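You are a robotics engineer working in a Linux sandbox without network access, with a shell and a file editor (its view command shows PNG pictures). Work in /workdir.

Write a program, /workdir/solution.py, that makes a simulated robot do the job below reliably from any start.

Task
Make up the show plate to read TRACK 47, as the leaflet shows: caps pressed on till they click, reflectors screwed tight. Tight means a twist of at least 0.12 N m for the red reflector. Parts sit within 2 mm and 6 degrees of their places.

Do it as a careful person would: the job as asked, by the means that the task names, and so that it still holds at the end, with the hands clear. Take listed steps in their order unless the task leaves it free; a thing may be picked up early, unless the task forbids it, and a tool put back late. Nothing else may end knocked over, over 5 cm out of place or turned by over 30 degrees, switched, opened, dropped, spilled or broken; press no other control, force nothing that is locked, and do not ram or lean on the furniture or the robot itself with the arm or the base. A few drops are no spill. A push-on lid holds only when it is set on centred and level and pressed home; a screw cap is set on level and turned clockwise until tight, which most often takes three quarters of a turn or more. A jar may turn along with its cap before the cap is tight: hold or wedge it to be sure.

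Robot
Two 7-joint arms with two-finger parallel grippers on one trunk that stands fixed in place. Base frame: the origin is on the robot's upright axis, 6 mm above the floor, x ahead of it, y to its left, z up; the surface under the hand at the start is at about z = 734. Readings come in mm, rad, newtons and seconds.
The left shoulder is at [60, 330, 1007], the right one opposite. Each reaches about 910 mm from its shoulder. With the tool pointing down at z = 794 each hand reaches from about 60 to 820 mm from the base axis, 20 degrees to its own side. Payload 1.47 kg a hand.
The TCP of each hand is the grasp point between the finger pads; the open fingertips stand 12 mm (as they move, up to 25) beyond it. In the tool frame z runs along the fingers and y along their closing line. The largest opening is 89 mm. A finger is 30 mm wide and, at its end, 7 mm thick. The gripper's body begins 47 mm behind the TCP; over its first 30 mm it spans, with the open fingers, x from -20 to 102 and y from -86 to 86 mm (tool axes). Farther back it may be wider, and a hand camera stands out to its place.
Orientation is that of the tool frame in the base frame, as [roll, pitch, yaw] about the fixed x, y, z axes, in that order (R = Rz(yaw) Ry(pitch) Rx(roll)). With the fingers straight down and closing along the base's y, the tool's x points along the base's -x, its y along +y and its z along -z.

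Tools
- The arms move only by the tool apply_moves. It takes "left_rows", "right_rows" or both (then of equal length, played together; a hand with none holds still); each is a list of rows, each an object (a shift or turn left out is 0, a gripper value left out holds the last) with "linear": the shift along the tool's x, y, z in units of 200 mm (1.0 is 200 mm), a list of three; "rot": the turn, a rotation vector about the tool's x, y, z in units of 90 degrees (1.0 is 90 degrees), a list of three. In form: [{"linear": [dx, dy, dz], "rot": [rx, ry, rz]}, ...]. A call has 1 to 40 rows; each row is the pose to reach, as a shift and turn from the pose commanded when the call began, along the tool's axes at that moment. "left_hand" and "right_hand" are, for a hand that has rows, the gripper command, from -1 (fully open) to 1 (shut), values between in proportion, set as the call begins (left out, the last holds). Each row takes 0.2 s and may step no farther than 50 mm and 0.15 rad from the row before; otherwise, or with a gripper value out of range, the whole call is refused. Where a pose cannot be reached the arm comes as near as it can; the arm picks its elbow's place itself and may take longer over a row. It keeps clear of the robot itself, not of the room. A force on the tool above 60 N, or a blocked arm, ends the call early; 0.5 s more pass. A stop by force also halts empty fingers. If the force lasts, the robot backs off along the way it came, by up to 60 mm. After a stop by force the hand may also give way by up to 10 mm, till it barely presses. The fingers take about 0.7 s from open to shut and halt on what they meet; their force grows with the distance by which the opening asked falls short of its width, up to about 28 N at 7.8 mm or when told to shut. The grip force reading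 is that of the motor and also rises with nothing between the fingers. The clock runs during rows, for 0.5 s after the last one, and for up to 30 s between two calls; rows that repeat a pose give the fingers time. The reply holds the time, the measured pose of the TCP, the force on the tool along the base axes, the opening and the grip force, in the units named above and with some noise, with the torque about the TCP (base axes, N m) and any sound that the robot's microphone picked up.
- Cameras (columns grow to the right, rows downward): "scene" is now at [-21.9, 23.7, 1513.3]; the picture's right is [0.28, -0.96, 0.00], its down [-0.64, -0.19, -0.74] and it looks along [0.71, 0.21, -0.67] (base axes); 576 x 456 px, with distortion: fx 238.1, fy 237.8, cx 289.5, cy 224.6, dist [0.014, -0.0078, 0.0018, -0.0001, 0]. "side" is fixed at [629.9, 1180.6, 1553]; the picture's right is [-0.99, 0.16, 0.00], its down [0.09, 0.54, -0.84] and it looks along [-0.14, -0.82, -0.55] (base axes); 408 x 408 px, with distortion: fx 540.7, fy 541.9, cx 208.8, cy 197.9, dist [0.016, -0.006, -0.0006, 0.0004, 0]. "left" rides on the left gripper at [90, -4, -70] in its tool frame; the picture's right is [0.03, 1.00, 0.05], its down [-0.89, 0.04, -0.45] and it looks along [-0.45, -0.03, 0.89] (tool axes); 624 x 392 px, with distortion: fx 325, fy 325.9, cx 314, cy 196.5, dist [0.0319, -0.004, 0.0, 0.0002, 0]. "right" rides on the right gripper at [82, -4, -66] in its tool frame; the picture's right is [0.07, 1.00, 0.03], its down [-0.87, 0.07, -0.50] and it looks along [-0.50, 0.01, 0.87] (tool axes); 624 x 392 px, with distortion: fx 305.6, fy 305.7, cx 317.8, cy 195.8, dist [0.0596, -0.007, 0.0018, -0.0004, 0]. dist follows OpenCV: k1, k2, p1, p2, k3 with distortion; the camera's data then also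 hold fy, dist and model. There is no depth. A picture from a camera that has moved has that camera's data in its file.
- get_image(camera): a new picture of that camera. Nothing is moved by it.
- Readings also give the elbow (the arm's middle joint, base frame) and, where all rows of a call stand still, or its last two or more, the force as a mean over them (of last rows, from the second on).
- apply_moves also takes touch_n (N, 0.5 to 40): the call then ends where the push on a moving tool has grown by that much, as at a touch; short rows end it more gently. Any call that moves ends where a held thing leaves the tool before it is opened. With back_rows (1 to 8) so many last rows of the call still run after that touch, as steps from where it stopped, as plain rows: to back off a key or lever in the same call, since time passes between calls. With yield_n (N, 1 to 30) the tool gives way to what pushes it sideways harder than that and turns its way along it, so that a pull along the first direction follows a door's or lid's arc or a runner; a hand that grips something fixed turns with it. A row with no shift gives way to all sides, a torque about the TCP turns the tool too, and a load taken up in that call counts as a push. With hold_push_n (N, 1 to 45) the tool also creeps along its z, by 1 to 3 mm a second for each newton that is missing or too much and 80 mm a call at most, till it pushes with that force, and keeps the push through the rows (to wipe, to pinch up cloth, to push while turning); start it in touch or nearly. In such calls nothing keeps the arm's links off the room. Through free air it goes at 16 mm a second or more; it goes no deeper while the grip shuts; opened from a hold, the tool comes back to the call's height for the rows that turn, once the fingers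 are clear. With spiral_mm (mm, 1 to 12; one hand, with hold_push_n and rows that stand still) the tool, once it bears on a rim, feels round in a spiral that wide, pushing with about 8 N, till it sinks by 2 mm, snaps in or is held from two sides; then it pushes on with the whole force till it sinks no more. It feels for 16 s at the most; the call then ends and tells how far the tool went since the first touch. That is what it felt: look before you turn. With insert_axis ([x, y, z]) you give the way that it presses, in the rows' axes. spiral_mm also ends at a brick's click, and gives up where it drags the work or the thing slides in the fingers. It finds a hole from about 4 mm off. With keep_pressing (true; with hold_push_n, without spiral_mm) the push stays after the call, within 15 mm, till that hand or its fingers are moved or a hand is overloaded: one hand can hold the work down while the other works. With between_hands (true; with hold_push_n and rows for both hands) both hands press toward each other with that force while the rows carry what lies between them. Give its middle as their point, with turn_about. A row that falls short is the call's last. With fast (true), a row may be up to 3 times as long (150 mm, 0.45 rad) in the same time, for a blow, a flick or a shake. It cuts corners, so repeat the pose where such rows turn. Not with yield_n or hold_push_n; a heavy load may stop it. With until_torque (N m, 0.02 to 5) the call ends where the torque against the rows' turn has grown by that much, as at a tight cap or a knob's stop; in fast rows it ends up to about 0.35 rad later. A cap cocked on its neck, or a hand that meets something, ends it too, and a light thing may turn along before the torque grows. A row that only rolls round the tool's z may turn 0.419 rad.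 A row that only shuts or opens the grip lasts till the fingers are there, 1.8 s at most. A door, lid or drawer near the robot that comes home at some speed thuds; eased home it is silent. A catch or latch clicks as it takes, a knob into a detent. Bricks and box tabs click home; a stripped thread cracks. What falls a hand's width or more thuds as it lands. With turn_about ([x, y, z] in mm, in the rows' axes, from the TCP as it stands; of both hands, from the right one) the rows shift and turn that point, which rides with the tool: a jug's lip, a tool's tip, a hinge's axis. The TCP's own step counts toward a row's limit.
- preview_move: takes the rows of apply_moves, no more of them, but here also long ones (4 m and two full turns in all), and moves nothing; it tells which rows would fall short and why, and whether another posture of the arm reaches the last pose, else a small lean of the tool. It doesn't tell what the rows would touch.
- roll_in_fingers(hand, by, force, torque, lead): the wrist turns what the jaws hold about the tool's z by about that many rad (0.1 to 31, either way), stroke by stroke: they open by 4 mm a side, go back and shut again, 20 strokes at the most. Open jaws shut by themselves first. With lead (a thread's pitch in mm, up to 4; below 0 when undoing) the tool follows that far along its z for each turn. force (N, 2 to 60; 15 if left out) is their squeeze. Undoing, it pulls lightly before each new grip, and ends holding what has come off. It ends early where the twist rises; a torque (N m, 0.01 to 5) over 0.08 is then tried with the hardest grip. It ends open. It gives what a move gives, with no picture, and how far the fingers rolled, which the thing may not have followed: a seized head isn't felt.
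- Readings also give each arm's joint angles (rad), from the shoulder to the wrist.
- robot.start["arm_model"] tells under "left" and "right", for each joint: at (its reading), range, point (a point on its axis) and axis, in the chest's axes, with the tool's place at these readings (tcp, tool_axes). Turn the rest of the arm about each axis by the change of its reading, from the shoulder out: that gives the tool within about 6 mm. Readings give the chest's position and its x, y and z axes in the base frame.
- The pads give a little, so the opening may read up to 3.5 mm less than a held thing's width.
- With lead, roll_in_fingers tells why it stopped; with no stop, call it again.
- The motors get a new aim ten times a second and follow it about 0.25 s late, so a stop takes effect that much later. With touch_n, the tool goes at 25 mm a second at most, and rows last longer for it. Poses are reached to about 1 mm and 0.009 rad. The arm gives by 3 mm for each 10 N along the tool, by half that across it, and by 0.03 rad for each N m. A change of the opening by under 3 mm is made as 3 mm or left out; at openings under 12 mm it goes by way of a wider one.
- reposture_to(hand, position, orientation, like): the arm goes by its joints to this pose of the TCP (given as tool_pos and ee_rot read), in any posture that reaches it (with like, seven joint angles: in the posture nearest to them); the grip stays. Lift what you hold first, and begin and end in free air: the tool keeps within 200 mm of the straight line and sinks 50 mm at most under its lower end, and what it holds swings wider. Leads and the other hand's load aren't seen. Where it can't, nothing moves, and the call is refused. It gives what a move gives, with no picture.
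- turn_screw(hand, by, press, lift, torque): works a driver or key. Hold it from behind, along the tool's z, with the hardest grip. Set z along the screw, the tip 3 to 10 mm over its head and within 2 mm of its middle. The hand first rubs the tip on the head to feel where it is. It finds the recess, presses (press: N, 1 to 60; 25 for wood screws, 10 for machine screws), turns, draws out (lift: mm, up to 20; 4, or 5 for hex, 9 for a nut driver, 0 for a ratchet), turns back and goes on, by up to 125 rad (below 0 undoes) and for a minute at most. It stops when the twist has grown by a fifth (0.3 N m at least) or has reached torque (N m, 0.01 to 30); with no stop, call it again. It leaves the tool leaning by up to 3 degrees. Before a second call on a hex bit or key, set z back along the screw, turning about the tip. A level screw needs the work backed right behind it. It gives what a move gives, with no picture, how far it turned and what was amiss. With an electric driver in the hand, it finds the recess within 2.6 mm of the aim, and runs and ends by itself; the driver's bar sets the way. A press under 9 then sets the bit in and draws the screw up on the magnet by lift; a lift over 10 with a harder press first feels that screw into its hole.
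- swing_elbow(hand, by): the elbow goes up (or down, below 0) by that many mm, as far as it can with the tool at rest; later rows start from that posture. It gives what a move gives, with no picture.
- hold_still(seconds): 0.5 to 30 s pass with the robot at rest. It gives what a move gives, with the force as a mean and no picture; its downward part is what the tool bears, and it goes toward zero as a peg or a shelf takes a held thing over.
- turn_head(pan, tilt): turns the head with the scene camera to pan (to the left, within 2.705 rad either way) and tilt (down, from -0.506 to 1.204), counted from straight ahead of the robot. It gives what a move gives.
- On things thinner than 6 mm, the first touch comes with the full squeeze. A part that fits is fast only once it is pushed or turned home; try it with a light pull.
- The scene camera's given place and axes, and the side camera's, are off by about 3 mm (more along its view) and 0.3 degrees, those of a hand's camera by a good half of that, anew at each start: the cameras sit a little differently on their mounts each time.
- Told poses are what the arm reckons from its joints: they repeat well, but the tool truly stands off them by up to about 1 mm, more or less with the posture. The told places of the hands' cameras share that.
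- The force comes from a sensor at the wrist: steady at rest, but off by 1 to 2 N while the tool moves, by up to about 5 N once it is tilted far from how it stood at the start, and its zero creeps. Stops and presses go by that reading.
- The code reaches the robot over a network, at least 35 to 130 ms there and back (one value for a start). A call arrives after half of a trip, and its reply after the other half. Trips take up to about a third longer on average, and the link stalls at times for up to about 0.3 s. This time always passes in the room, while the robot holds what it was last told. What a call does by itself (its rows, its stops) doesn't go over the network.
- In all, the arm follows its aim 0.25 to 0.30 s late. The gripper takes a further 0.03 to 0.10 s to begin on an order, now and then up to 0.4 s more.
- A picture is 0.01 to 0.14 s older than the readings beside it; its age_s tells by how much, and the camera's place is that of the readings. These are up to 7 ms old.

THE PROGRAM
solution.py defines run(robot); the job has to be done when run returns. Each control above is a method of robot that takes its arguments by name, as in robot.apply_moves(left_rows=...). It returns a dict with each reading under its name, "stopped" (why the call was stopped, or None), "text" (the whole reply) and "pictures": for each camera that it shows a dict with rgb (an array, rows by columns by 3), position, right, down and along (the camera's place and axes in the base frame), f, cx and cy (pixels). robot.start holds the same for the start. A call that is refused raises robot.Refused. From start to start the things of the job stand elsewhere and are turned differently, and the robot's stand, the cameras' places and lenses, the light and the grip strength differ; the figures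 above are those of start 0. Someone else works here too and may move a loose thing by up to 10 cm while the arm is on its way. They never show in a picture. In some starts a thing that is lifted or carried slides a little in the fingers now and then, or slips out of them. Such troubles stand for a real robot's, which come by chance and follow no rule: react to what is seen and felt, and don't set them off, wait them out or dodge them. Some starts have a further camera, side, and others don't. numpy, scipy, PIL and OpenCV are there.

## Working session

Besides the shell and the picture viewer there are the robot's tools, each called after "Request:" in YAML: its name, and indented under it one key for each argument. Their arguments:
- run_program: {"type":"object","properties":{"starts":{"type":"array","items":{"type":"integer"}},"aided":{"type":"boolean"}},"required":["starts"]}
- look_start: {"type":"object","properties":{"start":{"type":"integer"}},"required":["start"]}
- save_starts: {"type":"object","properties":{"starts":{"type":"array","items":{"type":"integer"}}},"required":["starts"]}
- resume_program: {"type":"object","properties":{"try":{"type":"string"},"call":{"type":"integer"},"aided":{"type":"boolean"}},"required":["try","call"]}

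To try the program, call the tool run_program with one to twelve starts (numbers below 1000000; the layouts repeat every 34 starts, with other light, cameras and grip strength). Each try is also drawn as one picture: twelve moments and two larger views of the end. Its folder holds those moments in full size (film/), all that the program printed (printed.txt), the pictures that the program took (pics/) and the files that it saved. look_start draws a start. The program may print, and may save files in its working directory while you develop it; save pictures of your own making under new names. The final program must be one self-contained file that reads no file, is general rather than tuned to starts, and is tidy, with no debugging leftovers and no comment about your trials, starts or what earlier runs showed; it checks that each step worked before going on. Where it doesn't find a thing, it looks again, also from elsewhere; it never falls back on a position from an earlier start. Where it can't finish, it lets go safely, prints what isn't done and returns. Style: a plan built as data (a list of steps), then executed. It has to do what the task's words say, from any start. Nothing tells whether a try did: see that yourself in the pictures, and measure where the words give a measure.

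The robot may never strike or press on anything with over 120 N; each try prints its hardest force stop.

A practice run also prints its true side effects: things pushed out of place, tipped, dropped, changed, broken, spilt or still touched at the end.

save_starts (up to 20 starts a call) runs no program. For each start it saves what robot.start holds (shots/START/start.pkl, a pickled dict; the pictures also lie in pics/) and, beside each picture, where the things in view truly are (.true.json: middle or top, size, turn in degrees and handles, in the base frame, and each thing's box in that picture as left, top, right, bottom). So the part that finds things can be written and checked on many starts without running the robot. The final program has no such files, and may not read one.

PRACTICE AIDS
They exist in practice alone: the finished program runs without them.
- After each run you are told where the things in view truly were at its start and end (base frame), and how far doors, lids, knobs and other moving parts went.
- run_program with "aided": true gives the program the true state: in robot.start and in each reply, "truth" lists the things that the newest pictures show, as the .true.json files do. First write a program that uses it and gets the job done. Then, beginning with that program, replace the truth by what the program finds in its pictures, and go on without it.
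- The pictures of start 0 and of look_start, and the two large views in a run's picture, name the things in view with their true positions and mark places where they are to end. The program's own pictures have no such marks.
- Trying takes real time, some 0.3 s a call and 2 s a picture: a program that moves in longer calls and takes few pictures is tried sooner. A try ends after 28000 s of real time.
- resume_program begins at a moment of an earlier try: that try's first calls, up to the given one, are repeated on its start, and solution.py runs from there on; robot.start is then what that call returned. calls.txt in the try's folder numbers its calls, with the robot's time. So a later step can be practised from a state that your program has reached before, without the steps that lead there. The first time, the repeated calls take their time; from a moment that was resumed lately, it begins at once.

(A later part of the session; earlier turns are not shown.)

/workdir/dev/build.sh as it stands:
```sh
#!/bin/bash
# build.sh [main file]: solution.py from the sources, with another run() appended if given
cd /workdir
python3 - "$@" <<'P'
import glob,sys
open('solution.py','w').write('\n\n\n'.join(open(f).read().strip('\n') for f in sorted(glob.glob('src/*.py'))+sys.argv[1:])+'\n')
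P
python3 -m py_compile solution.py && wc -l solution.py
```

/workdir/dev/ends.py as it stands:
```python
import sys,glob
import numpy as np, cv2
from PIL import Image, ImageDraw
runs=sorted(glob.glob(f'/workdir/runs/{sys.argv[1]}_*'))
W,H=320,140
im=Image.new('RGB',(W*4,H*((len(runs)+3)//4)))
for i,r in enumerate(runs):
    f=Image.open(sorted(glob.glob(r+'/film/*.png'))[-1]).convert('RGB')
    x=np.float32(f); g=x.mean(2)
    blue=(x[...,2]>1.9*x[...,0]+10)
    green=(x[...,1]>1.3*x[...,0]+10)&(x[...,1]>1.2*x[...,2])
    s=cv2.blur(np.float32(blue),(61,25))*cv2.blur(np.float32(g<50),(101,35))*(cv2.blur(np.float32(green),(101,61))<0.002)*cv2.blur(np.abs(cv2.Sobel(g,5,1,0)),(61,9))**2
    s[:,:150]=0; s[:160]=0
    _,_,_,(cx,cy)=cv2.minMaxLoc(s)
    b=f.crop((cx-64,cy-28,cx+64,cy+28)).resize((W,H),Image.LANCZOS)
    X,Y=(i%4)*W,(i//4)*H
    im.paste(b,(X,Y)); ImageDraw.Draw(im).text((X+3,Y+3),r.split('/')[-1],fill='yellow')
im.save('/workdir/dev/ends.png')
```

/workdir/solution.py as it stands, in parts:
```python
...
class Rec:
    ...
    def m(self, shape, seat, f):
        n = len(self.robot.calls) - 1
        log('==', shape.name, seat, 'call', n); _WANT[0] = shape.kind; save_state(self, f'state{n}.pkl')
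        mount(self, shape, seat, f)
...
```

```bash
cd /workdir; dev/C 057; python3 dev/ends.py 057; W=170 dev/E 057_start572452 | awk '/^== tile K/{p=1} /^== tile 4/{p=0} p'; W=170 dev/E 057_start871146 | awk '/^== tile C/{p=1} /^== tile K/{p=0} p'
```

```text
057_start102579 twists 0.36 0.4 4 heard: snap leant 0 err 0
057_start233297 twists 0.33 0.3 4 heard: snap leant 0 err 0
057_start330645 twists 0.53 0.41 4 heard: snap leant 0 err 0
057_start380655 twists 0.39 0.38 4 heard: snap leant 0 err 0
057_start410227 twists 0.3 0.29 4 heard: snap leant 0 err 0
057_start41853 twists 0.36 0.38 4 heard: snap leant 0 err 0
057_start483386 twists 0.37 0.31 4 heard: snap leant 0 err 0
057_start572452 twists 0.34 0.32 4 heard: snap leant 0 err 0
057_start834808 twists 0.31 0.36 4 heard: snap leant 0 err 0
057_start871146 twists 0.43 0.51 4 heard: snap leant 0 err 0
057_start889220 twists 0.41 0.4 4 heard: snap leant 0 err 0
057_start958812 twists 0.4 0.33 4 heard: snap leant 0 err 0
== tile K (23.35, 0, 6.1) call 324
 = take tile K right final [453.09 48.08 736.6] [0. 0. 37.2] grip [180. -0. 0.] [3. 0. 28.] -> [611.74 -200.6 742.75] [-0.1 -0.1 -85.5]
 sight9 tile 0.71 [0.81 -0.06 0.04] [0. 0. -0.] at [453.8 48.5 736.7]
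 gap[touch_table] tile -0.19
 sight1 tile 0.55 [-0.04 0.2 0.03] [0. 0. -0.] at [453.6 48.7 736.7]
 gap[insert] tile 2.95
 fit[lies_right] tile K share 0.62/211 d [-1.37 0.22 1.41] [0.4 4.2 0.4] at [611.6 -199.9 744.3] s1.0025 
!! TROUBLE the tile K doesn't lie in its place 
 >look_about [611. -201. 743.]
 settle tile K [611.49 -199.2 744.57] [0.2 5.8 -84.8] low 6.6 share 0.92/633
 = found [('tile K', '[611.37 -199.79 744.82] [0.2 5.8 -84.8]')] glimpses []
 = take tile K right STAGE [611.37 -199.79 744.82] [0.2 5.8 -84.8] grip [0. -16. 0.] [9. 0. 31.] -> [505.57 -64.76 736.6] [0.1 -0.1 -175.5]
 sight9 tile 0.83 [-0.66 0.11 -0.03] [-0. 0. -0.] at [611.4 -199.1 744.9]
 gap[take] tile 0.14
 sight1 tile 0.69 [0.19 0.25 -0.04] [-0. 0. -0.] at [611.7 -199.3 744.8]
 gap[set_down] tile 0.26
 = take tile K right final [505.57 -64.76 736.6] [0.1 -0.1 -175.5] grip [0. -0. 0.] [3. 0. 28.] -> [611.74 -200.6 742.75] [-0.1 -0.1 -85.5]
 sight9 tile 0.72 [0.03 0.3 -0.02] [0. 0. -0.5] at [505.6 -65.1 736.6]
 gap[touch_table] tile -0.22
 sight1 tile 0.56 [-0.24 -0.35 -0.04] [0. 0. -0.] at [505.8 -64.7 736.6]
!! TROUBLE the part slipped from the right hand 
 >look_about [545. -113. 779.]
 settle tile K [534.75 -99.78 736.11] [0. 0. -164.5] low -0.5 share 0.92/633
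 = found [('tile K', '[534.59 -100.42 736.22] [0.1 0. -164.5]')] glimpses []
 = take tile K left STAGE [534.59 -100.42 736.22] [0.1 0. -164.5] grip [0. -24. 0.] [8. 0. 32.] -> [505.39 -65.41 736.65] [-0.1 0. 4.5]
 sight9 tile 0.86 [0.17 -0.01 -0.04] [0. 0. 0.] at [534.4 -100.5 736.8]
 gap[touch_table] tile -0.05
 sight1 tile 0.66 [0.04 0.16 -0.03] [-0. 0. 0.] at [534.4 -100.6 736.9]
 gap[set_down] tile 0.27
 = take tile K right final [505.39 -65.41 736.65] [-0.1 0. 4.5] grip [0. -0. 0.] [3. 0. 28.] -> [611.74 -200.6 742.75] [-0.1 -0.1 -85.5]
 sight9 tile 0.71 [-0.12 0.22 -0.01] [0. 0. 0.] at [505.3 -65.2 736.7]
 gap[touch_table] tile -0.26
 sight1 tile 0.05 [0. 0. 0.] [0. 0. 0.] at [505.3 -65.2 736.8]
!! TROUBLE the tile K has moved 
 >look_about [505. -65. 737.]
 settle tile K [434.95 -75.96 736.3] [0. 0. 1.2] low -0.3 share 0.94/633
 = found [('tile K', '[434.78 -76.64 736.3] [-0.1 -0. 1.2]')] glimpses []
 = take tile K right final [434.78 -76.64 736.3] [-0.1 -0. 1.2] grip [0. -0. 0.] [3. 0. 28.] -> [611.74 -200.6 742.75] [-0.1 -0.1 -85.5]
 sight9 tile 0.73 [-0.26 0.78 -0.02] [0. 0. -0.] at [434.5 -75.9 736.6]
 gap[touch_table] tile -0.32
 sight1 tile 0.64 [-0.46 -0.11 -0.09] [-0. 0. -0.] at [434.1 -76. 736.6]
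 gap[insert] tile 0.04
 fit[lies_right] tile K share 0.71/211 d [0.54 0.02 0.04] [-0.1 -0. -0.] at [611.9 -201. 742.9] s1.0025 
== tile C (-4.95, 0, 6.1) call 165
 = take tile C left STAGE [875.15 258.68 737.51] [0. 0. 56.8] grip [120. -32. -6.] [-3. 6. 32.] -> [505.13 126.33 737.27] [0.1 -0.1 179.2]
 sight9 tile 0.99 [-0.29 -0.42 0.02] [0. 0. 0.1] at [875.3 258.2 737.5]
 gap[take] tile 0.01
 sight1 tile 0.79 [0.21 -0.06 0.03] [0. 0. -0.3] at [875.5 258.4 737.6]
!! TROUBLE the left fingers shut to 29 mm, not 25 
 >look_about [876. 258. 738.]
 settle tile C [877.09 261.48 737.5] [0. 0. 65.4] low -0.0 share 0.99/557
 = found [('tile C', '[877.09 261.48 737.5] [0. 0. 65.4]')] glimpses []
 = take tile C left STAGE [877.09 261.48 737.5] [0. 0. 65.4] grip [120. -40. -6.] [-4. -4. 31.] -> [505.13 126.33 737.27] [0.1 -0.1 179.2]
 sight9 tile 1.00 [-0.24 -0.43 0.] [0. 0. 0.1] at [877.4 261.1 737.5]
 gap[touch_table] tile -0.27
 sight1 tile 0.82 [-0.07 -0.41 0.05] [0. 0. -0.2] at [877.7 260.8 737.4]
!! TROUBLE the left fingers shut to 31 mm, not 25 
 >look_about [878. 261. 737.]
 settle tile C [874.77 261.66 737.39] [0. 0. 73.] low -0.1 share 0.99/576
 = found [('tile C', '[874.77 261.66 737.39] [0. 0. 73.]')] glimpses []
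 = take tile C left STAGE [874.77 261.66 737.39] [0. 0. 73.] grip [90. -32. -8.] [-3. 13. 32.] -> [505.13 126.33 737.27] [0.1 -0.1 179.2]
 sight9 tile 1.00 [-0.1 -0.53 0.] [0. 0. 0.1] at [875.2 261.4 737.5]
 gap[touch_table] tile -0.09
 sight1 tile 0.83 [-0.02 0.11 0.03] [0. 0. -0.1] at [875.1 261.4 737.5]
 gap[set_down] tile -0.67
 = take tile C left final [505.13 126.33 737.27] [0.1 -0.1 179.2] grip [180. -0. 0.] [3. 0. 28.] -> [595. -45.1 743.42] [-0.1 -0.1 -90.8]
 sight9 tile 0.93 [0.6 -0.12 -0.02] [0. 0. 0.3] at [504.5 126.5 737.5]
 gap[touch_table] tile -0.20
 sight1 tile 0.66 [0.33 -0.4 -0.03] [0. 0. 0.] at [504.2 126.9 737.4]
 gap[insert] tile 1.04
 fit[lies_right] tile C share 0.89/210 d [-0.26 -0.05 0.36] [0. -0.1 -0.] at [594.3 -44.8 743.6] s0.9719 
```

View /workdir/dev/ends.png

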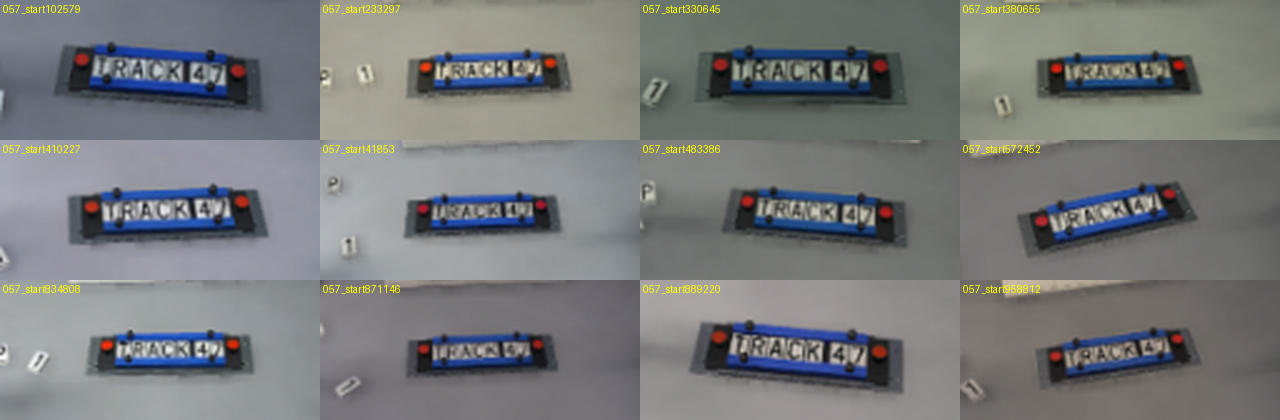

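```bash
cd /workdir; dev/build.sh; sed -n 1,40p solution.py; echo ....; grep -n -i "open(\|pickle\|truth\|\.save\|imwrite\|np\.load\|debug\|todo\|trial\|start [0-9]\|log(" solution.py; echo "-- prints:"; grep -n "print(" solution.py; echo "-- long lines:"; awk 'length>120' solution.py | wc -l; python3 -m pyflakes solution.py 2>&1 | head; echo "-- comments:"; grep -n "#" solution.py | cut -c1-130; md5sum solution.py
```

```text
1786 solution.py
"""Makes up the TRACK 47 show plate: seven tiles, two clamp rails, four push caps, two reflectors.

Lengths are in mm, angles in rad, forces in N. Poses are 4 x 4 matrices in the base frame.
The kit's measures are nominal ones; the kit's scale and all places are measured at run time.
"""
import contextlib
import functools
import itertools
import math
from collections import namedtuple

import cv2
import numpy as np
from scipy.spatial.transform import Rotation

DEG = math.pi / 180
UP = np.array([0.0, 0.0, 1.0])


# ---------------------------------------------------------------- geometry

def wrap(angle, period=2 * math.pi):
    return (angle + period / 2) % period - period / 2


def norm(v):
    return float(np.linalg.norm(v))


def spin(vector):
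    return cv2.Rodrigues(np.array(vector, float))[0]


def spin_of(matrix):
    return Rotation.from_matrix(matrix).as_rotvec()


def pose(place=(0, 0, 0), axes=None):
    result = np.eye(4)
    result[:3, 3] = place
....
107:        return np.log((self.grey + 15) / (np.median(self.grey) + 15))
463:    shade = np.log(view.rgb + 25)
601:    colours = np.log(view.read(view.rgb, grid) + 15)
-- prints:
1037:    def footprint(self, box):
1043:        self.heights[self.footprint(box)[0]] = height
1733:                print(f"Once more, since {trouble}.")
1749:            print(f"The {doubtful.shape.name} needs a closer look.")
1781:        print("Done: the plate reads TRACK 47.")
1783:        print(f"Stopped, since {trouble}. Not done: {'; '.join(step.title for step in steps)}.")
-- long lines:
0
python3.13: No module named pyflakes
-- comments:
20:# ---------------------------------------------------------------- geometry
76:# ---------------------------------------------------------------- pictures
149:# ---------------------------------------------------------------- the kit
150:# A part's frame sits under its middle; the plate's lies on the table, with x the way it reads.
151:# An edge table has a row per point: place, direction, contrast (+1: brighter to the right of
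152:# the direction, seen from above), from where it shows, and the radius of the rod whose outline it is.
277:# count: how many the job needs; half: half the width and length; tint: the colour mix that shows
278:# the edges; period: the turn after which it looks the same (0: any).
292:# How a kind of part looks once it is tipped by one or by two quarter turns.
331:# ---------------------------------------------------------------- fitting shapes to pictures
444:# ---------------------------------------------------------------- finding things
591:# tilts: those, in degrees, at which the part may have come to rest.
683:# ---------------------------------------------------------------- the arms
946:# ---------------------------------------------------------------- room for the hand
1062:# ---------------------------------------------------------------- grips
1064:# hold: the tool's pose in the part's frame; width: the part's between the pads; gap: the opening
1065:# before the fingers shut; cost: how awkward it is; lie: the part's pose over the place where it
1066:# is let go.
1105:        # Jaws that come askew turn the tile into line as they shut.
1139:# ---------------------------------------------------------------- getting about the table
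1399:# ---------------------------------------------------------------- handling the parts
1401:# seat: the part's place in the plate's frame; target: where it is to go now; final: whether that
1402:# is its seat or only a handier place.
1405:# entry: the height over the table at which a part meets the plate; proud: how far above its seat
1406:# it may come to rest before it is fastened; slide: how far it may shift in the fingers; slack: how
1407:# far off its seat it may seem in a picture.
1755:# ---------------------------------------------------------------- the plan
77225de5ad9f0cdcb7cbc49ab75d9d16  solution.py
```

Request:
run_program:
  starts: [681535,405018,166146,379761,308172,783828,608373,103607,349116,765259,353940,703348]

```text
start 681535: the program ran to its end; ended at 1247 s after 675 calls; force stops 0; side effects: none; picture: runs/058_start681535/film.png
truly, at the start (base frame, mm): letter t tile middle [488.0, 203.0, 737.0], turned -98.0 degrees; letter r tile middle [471.0, -6.0, 737.0], turned -170.0 degrees; letter a tile middle [752.0, 208.0, 737.0], turned -32.0 degrees; letter c tile middle [672.0, 382.0, 737.0], turned 14.0 degrees; letter k tile middle [605.0, 266.0, 737.0], turned -23.0 degrees; figure four tile middle [671.0, 256.0, 737.0], turned 89.0 degrees; figure seven tile middle [489.0, 333.0, 737.0], turned -7.0 degrees; clamp rail middle [679.0, 35.0, 737.0], turned -100.0 degrees; clamp rail middle [754.0, -13.0, 737.0], turned -90.0 degrees; black push cap middle [666.0, -235.0, 738.0], turned -93.0 degrees; black push cap middle [509.0, -81.0, 738.0], turned 108.0 degrees; black push cap middle [505.0, -264.0, 738.0], turned -17.0 degrees; black push cap middle [761.0, -307.0, 738.0], turned 163.0 degrees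; red reflector middle [538.0, -318.0, 740.0], turned 54.0 degrees; red reflector middle [513.0, -354.0, 740.0], turned -141.0 degrees; show plate back middle [588.0, -1.0, 747.0], turned -88.0 degrees
truly, at the end (base frame, mm): letter t tile middle [585.0, 85.0, 744.0], turned -88.0 degrees; letter r tile middle [586.0, 58.0, 744.0], turned -88.0 degrees; letter a tile middle [587.0, 31.0, 744.0], turned -88.0 degrees; letter c tile middle [588.0, 3.0, 744.0], turned -87.0 degrees; letter k tile middle [589.0, -24.0, 744.0], turned -88.0 degrees; figure four tile middle [591.0, -61.0, 744.0], turned -87.0 degrees; figure seven tile middle [591.0, -89.0, 744.0], turned -88.0 degrees; clamp rail middle [619.0, -1.0, 747.0], turned -88.0 degrees; clamp rail middle [558.0, -3.0, 747.0], turned -88.0 degrees; black push cap middle [621.0, -76.0, 758.0], turned -92.0 degrees; black push cap middle [561.0, -79.0, 758.0], turned 111.0 degrees; black push cap middle [555.0, 73.0, 758.0], turned 30.0 degrees; black push cap middle [616.0, 75.0, 758.0], turned 153.0 degrees; red reflector middle [584.0, 115.0, 755.0], turned -13.0 degrees; red reflector middle [592.0, -118.0, 755.0], turned -72.0 degrees; figure one tile middle [542.0, 260.0, 737.0], turned -92.0 degrees
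Once more, since the tile T has slid in the fingers.
Once more, since the part slipped from the right hand.
Once more, since the part slipped from the right hand.
Done: the plate reads TRACK 47.

start 405018: the program ran to its end; ended at 1150 s after 633 calls; force stops 0; side effects: none; picture: runs/058_start405018/film.png
truly, at the start (base frame, mm): letter t tile middle [683.0, 71.0, 750.0], turned 15.0 degrees; letter r tile middle [421.0, 205.0, 750.0], turned 60.0 degrees; letter a tile middle [439.0, -49.0, 750.0], turned -3.0 degrees; letter c tile middle [682.0, 160.0, 750.0], turned -67.0 degrees; letter k tile middle [513.0, -138.0, 750.0], turned 2.0 degrees; figure four tile middle [854.0, 221.0, 750.0], turned -169.0 degrees; figure seven tile middle [763.0, 188.0, 750.0], turned -45.0 degrees; clamp rail middle [742.0, -103.0, 750.0], turned -103.0 degrees; clamp rail middle [690.0, -419.0, 750.0], turned 71.0 degrees; black push cap middle [509.0, -324.0, 751.0], turned 55.0 degrees; black push cap middle [622.0, -491.0, 751.0], turned 3.0 degrees; black push cap middle [571.0, -459.0, 751.0], turned -140.0 degrees; black push cap middle [747.0, -264.0, 751.0], turned 4.0 degrees; red reflector middle [451.0, -179.0, 754.0], turned -128.0 degrees; red reflector middle [649.0, -318.0, 754.0], turned 32.0 degrees; figure one tile middle [550.0, 153.0, 750.0], turned -147.0 degrees
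truly, at the end (base frame, mm): letter t tile middle [617.0, -13.0, 757.0], turned -88.0 degrees; letter r tile middle [618.0, -42.0, 757.0], turned -88.0 degrees; letter a tile middle [619.0, -70.0, 757.0], turned -88.0 degrees; letter c tile middle [619.0, -98.0, 757.0], turned -88.0 degrees; letter k tile middle [620.0, -126.0, 757.0], turned -88.0 degrees; figure four tile middle [622.0, -164.0, 757.0], turned -88.0 degrees; figure seven tile middle [623.0, -192.0, 757.0], turned -88.0 degrees; clamp rail middle [589.0, -104.0, 760.0], turned -88.0 degrees; clamp rail middle [651.0, -102.0, 760.0], turned 92.0 degrees; black push cap middle [591.0, -182.0, 772.0], turned 57.0 degrees; black push cap middle [586.0, -26.0, 772.0], turned -93.0 degrees; black push cap middle [653.0, -180.0, 772.0], turned 6.0 degrees; red reflector middle [616.0, 17.0, 768.0], turned 82.0 degrees; red reflector middle [623.0, -223.0, 768.0], turned -118.0 degrees; purple bolt pot middle [575.0, 336.0, 775.0], turned -168.0 degrees; gold bolt pot middle [508.0, 436.0, 775.0], turned -61.0 degrees
Done: the plate reads TRACK 47.

start 166146: the program ran to its end; ended at 1222 s after 657 calls; force stops 0; side effects: none; picture: runs/058_start166146/film.png
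truly, at the start (base frame, mm): letter t tile middle [410.0, 99.0, 743.0], turned -125.0 degrees; letter r tile middle [734.0, -3.0, 743.0], turned 158.0 degrees; letter a tile middle [570.0, 235.0, 743.0], turned -173.0 degrees; letter c tile middle [747.0, 118.0, 743.0], turned -75.0 degrees; letter k tile middle [700.0, 299.0, 743.0], turned 134.0 degrees; figure four tile middle [861.0, 141.0, 743.0], turned 40.0 degrees; figure seven tile middle [581.0, 309.0, 743.0], turned 13.0 degrees; clamp rail middle [679.0, -142.0, 743.0], turned -100.0 degrees; clamp rail middle [713.0, -203.0, 743.0], turned -104.0 degrees; black push cap middle [665.0, -408.0, 744.0], turned -101.0 degrees; black push cap middle [398.0, -306.0, 744.0], turned -45.0 degrees; black push cap middle [550.0, -463.0, 744.0], turned -83.0 degrees; black push cap middle [553.0, -380.0, 744.0], turned 157.0 degrees; red reflector middle [476.0, -251.0, 747.0], turned -93.0 degrees; red reflector middle [746.0, -72.0, 747.0], turned -157.0 degrees; figure one tile middle [595.0, 134.0, 743.0], turned -60.0 degrees
truly, at the end (base frame, mm): letter t tile middle [604.0, -6.0, 750.0], turned -96.0 degrees; letter r tile middle [601.0, -35.0, 750.0], turned -97.0 degrees; letter a tile middle [598.0, -63.0, 750.0], turned -96.0 degrees; letter c tile middle [595.0, -92.0, 750.0], turned -96.0 degrees; letter k tile middle [591.0, -121.0, 750.0], turned -96.0 degrees; figure four tile middle [587.0, -160.0, 750.0], turned -97.0 degrees; figure seven tile middle [584.0, -188.0, 750.0], turned -96.0 degrees; clamp rail middle [626.0, -100.0, 753.0], turned -96.0 degrees; clamp rail middle [562.0, -93.0, 753.0], turned -96.0 degrees; black push cap middle [634.0, -21.0, 765.0], turned -61.0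 degrees; black push cap middle [553.0, -173.0, 765.0], turned -51.0 degrees; black push cap middle [617.0, -180.0, 765.0], turned -45.0 degrees; black push cap middle [571.0, -14.0, 765.0], turned -165.0 degrees; red reflector middle [607.0, 25.0, 762.0], turned 72.0 degrees; red reflector middle [580.0, -219.0, 762.0], turned -124.0 degrees; purple bolt pot middle [577.0, 382.0, 765.0], turned -140.0 degrees
Done: the plate reads TRACK 47.

start 379761: the program ran to its end; ended at 1085 s after 581 calls; force stops 0; side effects: none; picture: runs/058_start379761/film.png
truly, at the start (base frame, mm): letter t tile middle [715.0, 155.0, 739.0], turned -77.0 degrees; letter r tile middle [390.0, 197.0, 739.0], turned 145.0 degrees; letter a tile middle [584.0, 277.0, 739.0], turned -155.0 degrees; letter c tile middle [451.0, -78.0, 739.0], turned -87.0 degrees; letter k tile middle [319.0, 71.0, 739.0], turned 1.0 degrees; figure four tile middle [640.0, 77.0, 739.0], turned 38.0 degrees; figure seven tile middle [731.0, 252.0, 739.0], turned -68.0 degrees; clamp rail middle [706.0, -123.0, 740.0], turned 76.0 degrees; clamp rail middle [727.0, -244.0, 740.0], turned -96.0 degrees; black push cap middle [741.0, -369.0, 740.0], turned 2.0 degrees; black push cap middle [458.0, -211.0, 740.0], turned 142.0 degrees; black push cap middle [681.0, -401.0, 740.0], turned -148.0 degrees; black push cap middle [540.0, -329.0, 740.0], turned -146.0 degrees; red reflector middle [509.0, -449.0, 743.0], turned 27.0 degrees; red reflector middle [540.0, -369.0, 743.0], turned 25.0 degrees; show plate back middle [563.0, -115.0, 749.0], turned -89.0 degrees
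truly, at the end (base frame, mm): letter t tile middle [561.0, -30.0, 746.0], turned -89.0 degrees; letter r tile middle [562.0, -56.0, 746.0], turned -89.0 degrees; letter a tile middle [563.0, -83.0, 746.0], turned -89.0 degrees; letter c tile middle [563.0, -110.0, 746.0], turned -89.0 degrees; letter k tile middle [564.0, -137.0, 746.0], turned -89.0 degrees; figure four tile middle [565.0, -173.0, 746.0], turned -89.0 degrees; figure seven tile middle [565.0, -200.0, 746.0], turned -89.0 degrees; clamp rail middle [534.0, -115.0, 749.0], turned 91.0 degrees; clamp rail middle [593.0, -114.0, 749.0], turned -89.0 degrees; black push cap middle [591.0, -40.0, 760.0], turned 143.0 degrees; black push cap middle [532.0, -41.0, 760.0], turned -102.0 degrees; black push cap middle [535.0, -189.0, 760.0], turned 170.0 degrees; red reflector middle [561.0, -1.0, 757.0], turned -168.0 degrees; red reflector middle [566.0, -228.0, 757.0], turned 145.0 degrees; purple bolt pot middle [511.0, 328.0, 765.0], turned -111.0 degrees; blue bolt pot middle [587.0, 349.0, 765.0], turned 158.0 degrees
Once more, since the reflector has moved.
Done: the plate reads TRACK 47.

start 308172: the program ran to its end; ended at 1328 s after 726 calls; force stops 0; side effects: none; picture: runs/058_start308172/film.png
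truly, at the start (base frame, mm): letter t tile middle [626.0, 436.0, 751.0], turned 97.0 degrees; letter r tile middle [339.0, 321.0, 751.0], turned -89.0 degrees; letter a tile middle [759.0, 358.0, 751.0], turned 23.0 degrees; letter c tile middle [709.0, 316.0, 751.0], turned -168.0 degrees; letter k tile middle [418.0, 290.0, 751.0], turned -64.0 degrees; figure four tile middle [518.0, 193.0, 751.0], turned 113.0 degrees; figure seven tile middle [716.0, 407.0, 751.0], turned 138.0 degrees; clamp rail middle [691.0, 146.0, 751.0], turned 101.0 degrees; clamp rail middle [809.0, 23.0, 751.0], turned -93.0 degrees; black push cap middle [455.0, -192.0, 752.0], turned -33.0 degrees; black push cap middle [493.0, 151.0, 752.0], turned 130.0 degrees; black push cap middle [545.0, -135.0, 752.0], turned -2.0 degrees; red reflector middle [685.0, -200.0, 754.0], turned 31.0 degrees; red reflector middle [429.0, 67.0, 754.0], turned 57.0 degrees; gold bolt pot middle [508.0, 599.0, 774.0], turned 17.0 degrees; purple bolt pot middle [505.0, 506.0, 774.0], turned -158.0 degrees
truly, at the end (base frame, mm): letter t tile middle [607.0, 140.0, 757.0], turned -85.0 degrees; letter r tile middle [609.0, 112.0, 757.0], turned -85.0 degrees; letter a tile middle [612.0, 85.0, 757.0], turned -85.0 degrees; letter c tile middle [614.0, 58.0, 757.0], turned -85.0 degrees; letter k tile middle [616.0, 30.0, 757.0], turned -86.0 degrees; figure four tile middle [619.0, -6.0, 757.0], turned -86.0 degrees; figure seven tile middle [622.0, -34.0, 757.0], turned -85.0 degrees; clamp rail middle [645.0, 56.0, 760.0], turned 95.0 degrees; clamp rail middle [584.0, 51.0, 760.0], turned -85.0 degrees; black push cap middle [651.0, -20.0, 772.0], turned -29.0 degrees; black push cap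 middle [639.0, 131.0, 772.0], turned 134.0 degrees; black push cap middle [578.0, 126.0, 772.0], turned -87.0 degrees; red reflector middle [624.0, -63.0, 769.0], turned 136.0 degrees; red reflector middle [605.0, 169.0, 769.0], turned 162.0 degrees; figure one tile middle [580.0, 271.0, 751.0], turned -110.0 degrees; letter p tile middle [612.0, 349.0, 751.0], turned -115.0 degrees
Once more, since the part slipped from the left hand.
Once more, since the tile C has slid in the fingers.
Once more, since the part slipped from the left hand.
Done: the plate reads TRACK 47.

start 783828: the program ran to its end; ended at 1387 s after 748 calls; force stops 0; side effects: none; picture: runs/058_start783828/film.png
truly, at the start (base frame, mm): letter t tile middle [503.0, 291.0, 748.0], turned -89.0 degrees; letter r tile middle [716.0, 28.0, 748.0], turned -91.0 degrees; letter a tile middle [628.0, 191.0, 748.0], turned -141.0 degrees; letter c tile middle [472.0, -42.0, 748.0], turned -57.0 degrees; letter k tile middle [459.0, 17.0, 748.0], turned -107.0 degrees; figure four tile middle [711.0, 235.0, 748.0], turned -139.0 degrees; figure seven tile middle [701.0, 90.0, 748.0], turned -76.0 degrees; clamp rail middle [827.0, -403.0, 748.0], turned -32.0 degrees; clamp rail middle [777.0, 73.0, 748.0], turned -73.0 degrees; black push cap middle [772.0, -92.0, 749.0], turned -19.0 degrees; black push cap middle [723.0, -103.0, 749.0], turned 171.0 degrees; black push cap middle [698.0, -51.0, 749.0], turned 29.0 degrees; black push cap middle [683.0, -264.0, 749.0], turned -127.0 degrees; red reflector middle [573.0, -289.0, 751.0], turned -146.0 degrees; red reflector middle [496.0, -331.0, 751.0], turned 61.0 degrees; show plate back middle [624.0, -69.0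, 758.0], turned -84.0 degrees
truly, at the end (base frame, mm): letter t tile middle [615.0, 22.0, 755.0], turned -84.0 degrees; letter r tile middle [618.0, -6.0, 755.0], turned -84.0 degrees; letter a tile middle [621.0, -35.0, 755.0], turned -84.0 degrees; letter c tile middle [624.0, -64.0, 755.0], turned -84.0 degrees; letter k tile middle [627.0, -93.0, 755.0], turned -84.0 degrees; figure four tile middle [630.0, -132.0, 755.0], turned -84.0 degrees; figure seven tile middle [633.0, -160.0, 755.0], turned -84.0 degrees; clamp rail middle [592.0, -73.0, 758.0], turned -84.0 degrees; clamp rail middle [656.0, -66.0, 758.0], turned -84.0 degrees; black push cap middle [600.0, -152.0, 770.0], turned -103.0 degrees; black push cap middle [647.0, 14.0, 770.0], turned 176.0 degrees; black push cap middle [664.0, -145.0, 770.0], turned -56.0 degrees; black push cap middle [584.0, 7.0, 770.0], turned -121.0 degrees; red reflector middle [636.0, -191.0, 766.0], turned 5.0 degrees; red reflector middle [611.0, 53.0, 766.0], turned 87.0 degrees; purple bolt pot middle [530.0, 352.0, 772.0], turned -83.0 degrees
Once more, since the tile R has slid in the fingers.
Once more, since the part slipped from the right hand.
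Done: the plate reads TRACK 47.

start 608373: the program ran to its end; ended at 1318 s after 700 calls; force stops 0; side effects: none; picture: runs/058_start608373/film.png
truly, at the start (base frame, mm): letter t tile middle [431.0, 49.0, 742.0], turned 56.0 degrees; letter r tile middle [477.0, -52.0, 742.0], turned 75.0 degrees; letter a tile middle [858.0, 186.0, 742.0], turned 79.0 degrees; letter c tile middle [723.0, 27.0, 742.0], turned 115.0 degrees; letter k tile middle [505.0, 21.0, 742.0], turned -21.0 degrees; figure four tile middle [505.0, 176.0, 742.0], turned -109.0 degrees; figure seven tile middle [756.0, 224.0, 742.0], turned -148.0 degrees; clamp rail middle [718.0, -163.0, 743.0], turned 78.0 degrees; clamp rail middle [789.0, -61.0, 743.0], turned -98.0 degrees; black push cap middle [722.0, -414.0, 743.0], turned -109.0 degrees; black push cap middle [539.0, -161.0, 743.0], turned 169.0 degrees; black push cap middle [734.0, -303.0, 743.0], turned 98.0 degrees; black push cap middle [615.0, -285.0, 743.0], turned -178.0 degrees; red reflector middle [447.0, -200.0, 746.0], turned 54.0 degrees; red reflector middle [651.0, -344.0, 746.0], turned -48.0 degrees; figure one tile middle [555.0, 224.0, 742.0], turned -111.0 degrees
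truly, at the end (base frame, mm): letter t tile middle [623.0, 16.0, 749.0], turned -93.0 degrees; letter r tile middle [621.0, -13.0, 749.0], turned -93.0 degrees; letter a tile middle [619.0, -41.0, 749.0], turned -93.0 degrees; letter c tile middle [618.0, -70.0, 749.0], turned -93.0 degrees; letter k tile middle [616.0, -99.0, 749.0], turned -93.0 degrees; figure four tile middle [614.0, -138.0, 749.0], turned -93.0 degrees; figure seven tile middle [612.0, -167.0, 749.0], turned -93.0 degrees; clamp rail middle [649.0, -78.0, 753.0], turned 87.0 degrees; clamp rail middle [586.0, -73.0, 753.0], turned -93.0 degrees; black push cap middle [581.0, -153.0, 765.0], turned -76.0 degrees; black push cap middle [590.0, 6.0, 765.0], turned -150.0 degrees; black push cap middle [645.0, -157.0, 765.0], turned 90.0 degrees; black push cap middle [654.0, 2.0, 765.0], turned -136.0 degrees; red reflector middle [611.0, -198.0, 761.0], turned -32.0 degrees; red reflector middle [625.0, 47.0, 761.0], turned -89.0 degrees; purple bolt pot middle [593.0, 362.0, 767.0], turned -90.0 degrees
Once more, since the part slipped from the right hand.
Done: the plate reads TRACK 47.

start 103607: the program ran to its end; ended at 1206 s after 640 calls; force stops 0; side effects: none; picture: runs/058_start103607/film.png
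truly, at the start (base frame, mm): letter t tile middle [673.0, 186.0, 747.0], turned 129.0 degrees; letter r tile middle [480.0, 194.0, 747.0], turned 80.0 degrees; letter a tile middle [481.0, 78.0, 747.0], turned -149.0 degrees; letter c tile middle [475.0, 301.0, 747.0], turned -1.0 degrees; letter k tile middle [798.0, 262.0, 747.0], turned 100.0 degrees; figure four tile middle [541.0, 296.0, 747.0], turned -133.0 degrees; figure seven tile middle [716.0, 225.0, 747.0], turned 40.0 degrees; clamp rail middle [469.0, -126.0, 747.0], turned 62.0 degrees; clamp rail middle [741.0, 5.0, 747.0], turned 107.0 degrees; black push cap middle [765.0, -171.0, 748.0], turned -12.0 degrees; black push cap middle [730.0, -258.0, 748.0], turned 125.0 degrees; black push cap middle [617.0, -277.0, 748.0], turned -126.0 degrees; black push cap middle [461.0, -349.0, 748.0], turned -45.0 degrees; red reflector middle [670.0, -302.0, 751.0], turned -67.0 degrees; red reflector middle [759.0, -313.0, 751.0], turned 50.0 degrees; purple bolt pot middle [534.0, 372.0, 773.0], turned -129.0 degrees
truly, at the end (base frame, mm): letter t tile middle [617.0, 16.0, 754.0], turned -85.0 degrees; letter r tile middle [619.0, -12.0, 754.0], turned -85.0 degrees; letter a tile middle [622.0, -40.0, 754.0], turned -85.0 degrees; letter c tile middle [624.0, -68.0, 754.0], turned -85.0 degrees; letter k tile middle [626.0, -96.0, 754.0], turned -86.0 degrees; figure four tile middle [629.0, -133.0, 754.0], turned -85.0 degrees; figure seven tile middle [632.0, -161.0, 754.0], turned -85.0 degrees; clamp rail middle [655.0, -70.0, 757.0], turned 95.0 degrees; clamp rail middle [594.0, -75.0, 757.0], turned 95.0 degrees; black push cap middle [600.0, -152.0, 769.0], turned -97.0 degrees;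 black push cap middle [587.0, 2.0, 769.0], turned 129.0 degrees; black push cap middle [662.0, -147.0, 769.0], turned -122.0 degrees; red reflector middle [634.0, -191.0, 765.0], turned 67.0 degrees; red reflector middle [615.0, 46.0, 765.0], turned -131.0 degrees; purple bolt pot middle [534.0, 372.0, 773.0], turned -129.0 degrees; blue bolt pot middle [621.0, 392.0, 773.0], turned 170.0 degrees
Done: the plate reads TRACK 47.

start 349116: the program ran to its end; ended at 1436 s after 746 calls; force stops 0; side effects: none; picture: runs/058_start349116/film.png
truly, at the start (base frame, mm): letter t tile middle [460.0, 150.0, 746.0], turned -42.0 degrees; letter r tile middle [691.0, 156.0, 746.0], turned 121.0 degrees; letter a tile middle [691.0, 310.0, 746.0], turned -3.0 degrees; letter c tile middle [736.0, 116.0, 746.0], turned -119.0 degrees; letter k tile middle [524.0, 308.0, 746.0], turned -36.0 degrees; figure four tile middle [770.0, -2.0, 746.0], turned -160.0 degrees; figure seven tile middle [859.0, 164.0, 746.0], turned -162.0 degrees; clamp rail middle [543.0, -125.0, 746.0], turned 85.0 degrees; clamp rail middle [768.0, -160.0, 746.0], turned -56.0 degrees; black push cap middle [609.0, -323.0, 747.0], turned -5.0 degrees; black push cap middle [463.0, -422.0, 747.0], turned -72.0 degrees; black push cap middle [713.0, -443.0, 747.0], turned 41.0 degrees; black push cap middle [443.0, -305.0, 747.0], turned 86.0 degrees; red reflector middle [699.0, -377.0, 750.0], turned 106.0 degrees; red reflector middle [669.0, -473.0, 750.0], turned 131.0 degrees; figure one tile middle [575.0, 123.0, 746.0], turned -129.0 degrees
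truly, at the end (base frame, mm): letter t tile middle [635.0, -18.0, 753.0], turned -89.0 degrees; letter r tile middle [635.0, -47.0, 753.0], turned -89.0 degrees; letter a tile middle [635.0, -75.0, 753.0], turned -89.0 degrees; letter c tile middle [636.0, -103.0, 753.0], turned -89.0 degrees; letter k tile middle [636.0, -131.0, 753.0], turned -89.0 degrees; figure four tile middle [637.0, -169.0, 753.0], turned -89.0 degrees; figure seven tile middle [637.0, -198.0, 753.0], turned -90.0 degrees; clamp rail middle [667.0, -108.0, 756.0], turned 91.0 degrees; clamp rail middle [605.0, -108.0, 756.0], turned -89.0 degrees; black push cap middle [604.0, -31.0, 768.0], turned 41.0 degrees; red reflector middle [637.0, -228.0, 764.0], turned 175.0 degrees; red reflector middle [635.0, 12.0, 764.0], turned -116.0 degrees; purple bolt pot middle [588.0, 350.0, 768.0], turned -120.0 degrees; gold bolt pot middle [539.0, 457.0, 768.0], turned 36.0 degrees; blue bolt pot middle [621.0, 422.0, 768.0], turned 101.0 degrees; figure one tile middle [575.0, 123.0, 746.0], turned -129.0 degrees
Once more, since the tile C has slid in the fingers.
Once more, since the part slipped from the right hand.
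Once more, since the tile 4 has slid in the fingers.
Done: the plate reads TRACK 47.

start 765259: the program ran to its end; ended at 1183 s after 653 calls; force stops 0; side effects: none; picture: runs/058_start765259/film.png
truly, at the start (base frame, mm): letter t tile middle [423.0, 107.0, 751.0], turned -115.0 degrees; letter r tile middle [517.0, 368.0, 751.0], turned -179.0 degrees; letter a tile middle [688.0, 136.0, 751.0], turned -66.0 degrees; letter c tile middle [695.0, 377.0, 751.0], turned -102.0 degrees; letter k tile middle [625.0, 260.0, 751.0], turned -70.0 degrees; figure four tile middle [392.0, 275.0, 751.0], turned 158.0 degrees; figure seven tile middle [632.0, 189.0, 751.0], turned 90.0 degrees; clamp rail middle [407.0, -76.0, 751.0], turned -111.0 degrees; clamp rail middle [711.0, -19.0, 751.0], turned -81.0 degrees; black push cap middle [668.0, -217.0, 752.0], turned 63.0 degrees; black push cap middle [557.0, -381.0, 752.0], turned 25.0 degrees; black push cap middle [504.0, -147.0, 752.0], turned 53.0 degrees; black push cap middle [730.0, -236.0, 752.0], turned 144.0 degrees; red reflector middle [510.0, -284.0, 755.0], turned -7.0 degrees; red reflector middle [609.0, -241.0, 755.0], turned 108.0 degrees; figure one tile middle [520.0, 289.0, 751.0], turned -55.0 degrees
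truly, at the end (base frame, mm): letter t tile middle [581.0, 100.0, 758.0], turned -92.0 degrees; letter r tile middle [580.0, 72.0, 758.0], turned -92.0 degrees; letter a tile middle [579.0, 44.0, 758.0], turned -92.0 degrees; letter c tile middle [578.0, 16.0, 758.0], turned -92.0 degrees; letter k tile middle [577.0, -11.0, 758.0], turned -92.0 degrees; figure four tile middle [576.0, -49.0, 758.0], turned -92.0 degrees; figure seven tile middle [575.0, -77.0, 758.0], turned -92.0 degrees; clamp rail middle [609.0, 10.0, 761.0], turned -92.0 degrees; clamp rail middle [547.0, 12.0, 761.0], turned -92.0 degrees; black push cap middle [606.0, -66.0, 773.0], turned 60.0 degrees; black push cap middle [612.0, 87.0, 773.0], turned 68.0 degrees; black push cap middle [550.0, 90.0, 773.0], turned -39.0 degrees; black push cap middle [545.0, -64.0, 773.0], turned -172.0 degrees; red reflector middle [574.0, -106.0, 769.0], turned 102.0 degrees; red reflector middle [582.0, 130.0, 769.0], turned 128.0 degrees; figure one tile middle [520.0, 289.0, 751.0], turned -55.0 degrees
Done: the plate reads TRACK 47.

start 353940: the program ran to its end; ended at 1487 s after 703 calls; force stops 0; side effects: none; picture: runs/058_start353940/film.png
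truly, at the start (base frame, mm): letter t tile middle [423.0, 358.0, 739.0], turned 104.0 degrees; letter r tile middle [631.0, 284.0, 739.0], turned 98.0 degrees; letter a tile middle [804.0, 339.0, 739.0], turned 137.0 degrees; letter c tile middle [732.0, 221.0, 739.0], turned -62.0 degrees; letter k tile middle [388.0, 266.0, 739.0], turned -17.0 degrees; figure four tile middle [721.0, 305.0, 739.0], turned 76.0 degrees; figure seven tile middle [485.0, 136.0, 739.0], turned 0.0 degrees; clamp rail middle [678.0, 150.0, 739.0], turned -77.0 degrees; clamp rail middle [735.0, 57.0, 739.0], turned -87.0 degrees; black push cap middle [635.0, -196.0, 740.0], turned -52.0 degrees; black push cap middle [683.0, -174.0, 740.0], turned 31.0 degrees; black push cap middle [866.0, -251.0, 740.0], turned -6.0 degrees; black push cap middle [674.0, -258.0, 740.0], turned -107.0 degrees; red reflector middle [463.0, 14.0, 742.0], turned 4.0 degrees; red reflector middle [663.0, -54.0, 742.0], turned 92.0 degrees; figure one tile middle [520.0, 269.0, 739.0], turned -72.0 degrees
truly, at the end (base frame, mm): letter t tile middle [583.0, 132.0, 746.0], turned -89.0 degrees; letter r tile middle [584.0, 103.0, 746.0], turned -89.0 degrees; letter a tile middle [584.0, 74.0, 746.0], turned -89.0 degrees; letter c tile middle [585.0, 45.0, 746.0], turned -89.0 degrees; letter k tile middle [586.0, 17.0, 746.0], turned -89.0 degrees; figure four tile middle [586.0, -22.0, 746.0], turned -89.0 degrees; figure seven tile middle [587.0, -51.0, 746.0], turned -89.0 degrees; clamp rail middle [617.0, 41.0, 749.0], turned -89.0 degrees; clamp rail middle [553.0, 39.0, 749.0], turned -89.0 degrees; black push cap middle [551.0, 119.0, 761.0], turned 40.0 degrees; black push cap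 middle [615.0, 121.0, 761.0], turned -155.0 degrees; black push cap middle [555.0, -40.0, 761.0], turned -94.0 degrees; black push cap middle [618.0, -38.0, 761.0], turned -105.0 degrees; red reflector middle [582.0, 163.0, 757.0], turned -145.0 degrees; red reflector middle [587.0, -82.0, 757.0], turned -58.0 degrees; figure one tile middle [520.0, 269.0, 739.0], turned -72.0 degrees
Once more, since the part slipped from the right hand.
Once more, since the reflector has moved.
Done: the plate reads TRACK 47.

start 703348: the program ran to its end; ended at 1150 s after 607 calls; force stops 0; side effects: none; picture: runs/058_start703348/film.png
truly, at the start (base frame, mm): letter t tile middle [851.0, 68.0, 736.0], turned 50.0 degrees; letter r tile middle [710.0, 27.0, 736.0], turned 137.0 degrees; letter a tile middle [498.0, 293.0, 736.0], turned -22.0 degrees; letter c tile middle [650.0, 70.0, 736.0], turned -57.0 degrees; letter k tile middle [760.0, 127.0, 736.0], turned 87.0 degrees; figure four tile middle [479.0, 185.0, 736.0], turned 122.0 degrees; figure seven tile middle [619.0, 309.0, 736.0], turned 79.0 degrees; clamp rail middle [653.0, -107.0, 736.0], turned -85.0 degrees; clamp rail middle [711.0, -144.0, 736.0], turned 95.0 degrees; black push cap middle [436.0, -256.0, 737.0], turned -93.0 degrees; black push cap middle [521.0, -351.0, 737.0], turned 102.0 degrees; black push cap middle [414.0, -207.0, 737.0], turned -75.0 degrees; black push cap middle [567.0, -316.0, 737.0], turned -95.0 degrees; red reflector middle [485.0, -289.0, 739.0], turned 179.0 degrees; red reflector middle [441.0, -141.0, 739.0], turned -13.0 degrees; figure one tile middle [503.0, 120.0, 736.0], turned -76.0 degrees
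truly, at the end (base frame, mm): letter t tile middle [574.0, -19.0, 743.0], turned -92.0 degrees; letter r tile middle [573.0, -47.0, 743.0], turned -92.0 degrees; letter a tile middle [572.0, -76.0, 743.0], turned -92.0 degrees; letter c tile middle [570.0, -103.0, 743.0], turned -92.0 degrees; letter k tile middle [570.0, -132.0, 743.0], turned -92.0 degrees; figure four tile middle [568.0, -169.0, 743.0], turned -92.0 degrees; figure seven tile middle [567.0, -198.0, 743.0], turned -93.0 degrees; clamp rail middle [540.0, -107.0, 746.0], turned -92.0 degrees; clamp rail middle [602.0, -109.0, 746.0], turned 87.0 degrees; black push cap middle [536.0, -185.0, 758.0], turned -95.0 degrees; black push cap middle [605.0, -32.0, 758.0], turned 144.0 degrees; black push cap middle [598.0, -187.0, 758.0], turned -77.0 degrees; black push cap middle [543.0, -30.0, 758.0], turned -53.0 degrees; red reflector middle [566.0, -228.0, 754.0], turned 93.0 degrees; red reflector middle [576.0, 11.0, 754.0], turned -98.0 degrees; purple bolt pot middle [552.0, 359.0, 761.0], turned -119.0 degrees
Done: the plate reads TRACK 47.
```

```bash
cd /workdir; python3 dev/ends.py 058; cat > dev/t32.py <<'P'
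import numpy as np
E={681535:"585 85 744;586 58 744;587 31 744;588 3 744;589 -24 744;591 -61 744;591 -89 744|619 -1 747;558 -3 747|621 -76 758;561 -79 758;555 73 758;616 75 758|584 115 755;592 -118 755",
405018:"617 -13 757;618 -42 757;619 -70 757;619 -98 757;620 -126 757;622 -164 757;623 -192 757|589 -104 760;651 -102 760|591 -182 772;586 -26 772;653 -180 772|616 17 768;623 -223 768",
166146:"604 -6 750;601 -35 750;598 -63 750;595 -92 750;591 -121 750;587 -160 750;584 -188 750|626 -100 753;562 -93 753|634 -21 765;553 -173 765;617 -180 765;571 -14 765|607 25 762;580 -219 762",
379761:"561 -30 746;562 -56 746;563 -83 746;563 -110 746;564 -137 746;565 -173 746;565 -200 746|534 -115 749;593 -114 749|591 -40 760;532 -41 760;535 -189 760|561 -1 757;566 -228 757",
308172:"607 140 757;609 112 757;612 85 757;614 58 757;616 30 757;619 -6 757;622 -34 757|645 56 760;584 51 760|651 -20 772;639 131 772;578 126 772|624 -63 769;605 169 769",
783828:"615 22 755;618 -6 755;621 -35 755;624 -64 755;627 -93 755;630 -132 755;633 -160 755|592 -73 758;656 -66 758|600 -152 770;647 14 770;664 -145 770;584 7 770|636 -191 766;611 53 766",
608373:"623 16 749;621 -13 749;619 -41 749;618 -70 749;616 -99 749;614 -138 749;612 -167 749|649 -78 753;586 -73 753|581 -153 765;590 6 765;645 -157 765;654 2 765|611 -198 761;625 47 761",
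103607:"617 16 754;619 -12 754;622 -40 754;624 -68 754;626 -96 754;629 -133 754;632 -161 754|655 -70 757;594 -75 757|600 -152 769;587 2 769;662 -147 769|634 -191 765;615 46 765",
349116:"635 -18 753;635 -47 753;635 -75 753;636 -103 753;636 -131 753;637 -169 753;637 -198 753|667 -108 756;605 -108 756|604 -31 768|637 -228 764;635 12 764",
765259:"581 100 758;580 72 758;579 44 758;578 16 758;577 -11 758;576 -49 758;575 -77 758|609 10 761;547 12 761|606 -66 773;612 87 773;550 90 773;545 -64 773|574 -106 769;582 130 769",
353940:"583 132 746;584 103 746;584 74 746;585 45 746;586 17 746;586 -22 746;587 -51 746|617 41 749;553 39 749|551 119 761;615 121 761;555 -40 761;618 -38 761|582 163 757;587 -82 757",
703348:"574 -19 743;573 -47 743;572 -76 743;570 -103 743;570 -132 743;568 -169 743;567 -198 743|540 -107 746;602 -109 746|536 -185 758;605 -32 758;598 -187 758;543 -30 758|566 -228 754;576 11 754"}
X=np.array((-89.85,-61.55,-33.25,-4.95,23.35,61.55,89.85),complex)
N=[X,np.array([31.6j,-31.6j]),np.array([a*78.15+b*31.6j for a in(1,-1) for b in(1,-1)]),np.array([120.1,-120.1],complex)]
Z=[6.1+5.1,9.7+5,20.3+6.1,14.8+8.3]
for s,t in E.items():
    G=[np.array([p.split() for p in g.split(';')],float) for g in t.split('|')]; C=[g[:,0]+1j*g[:,1] for g in G]
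    a,b=np.polyfit(X,C[0],1)
    n=np.concatenate([m[np.abs(c[:,None]-(a*m+b)).argmin(1)] for c,m in zip(C,N)]); c=np.concatenate(C)
    a,b=np.polyfit(n,c,1); z=np.concatenate([g[:,2]-h*abs(a) for g,h in zip(G,Z)])
    print(s,'parts',len(c),'worst xy %.1f'%np.abs(c-a*n-b).max(),'worst z %.1f'%np.abs(z-z.mean()).max())
P
python3 dev/t32.py; cat runs/058_*/printed.txt | sed 's/tile ./tile/; s/left\|right/a/' | sort | uniq -c; grep -l slipped runs/058_*/printed.txt | wc -l; md5sum solution.py runs/058_start703348/solution.py
```

```text
681535 parts 15 worst xy 0.8 worst z 0.4
405018 parts 14 worst xy 0.7 worst z 0.6
166146 parts 15 worst xy 0.8 worst z 0.3
379761 parts 14 worst xy 0.6 worst z 0.2
308172 parts 14 worst xy 0.7 worst z 0.5
783828 parts 15 worst xy 1.1 worst z 0.8
608373 parts 15 worst xy 1.0 worst z 0.3
103607 parts 14 worst xy 0.7 worst z 0.6
349116 parts 12 worst xy 0.7 worst z 0.6
765259 parts 15 worst xy 0.7 worst z 0.6
353940 parts 15 worst xy 0.9 worst z 0.8
703348 parts 15 worst xy 1.0 worst z 0.6
     12 Done: the plate reads TRACK 47.
      8 Once more, since the part slipped from the a hand.
      2 Once more, since the reflector has moved.
      5 Once more, since the tile has slid in the fingers.
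6
77225de5ad9f0cdcb7cbc49ab75d9d16  solution.py
77225de5ad9f0cdcb7cbc49ab75d9d16  runs/058_start703348/solution.py
```

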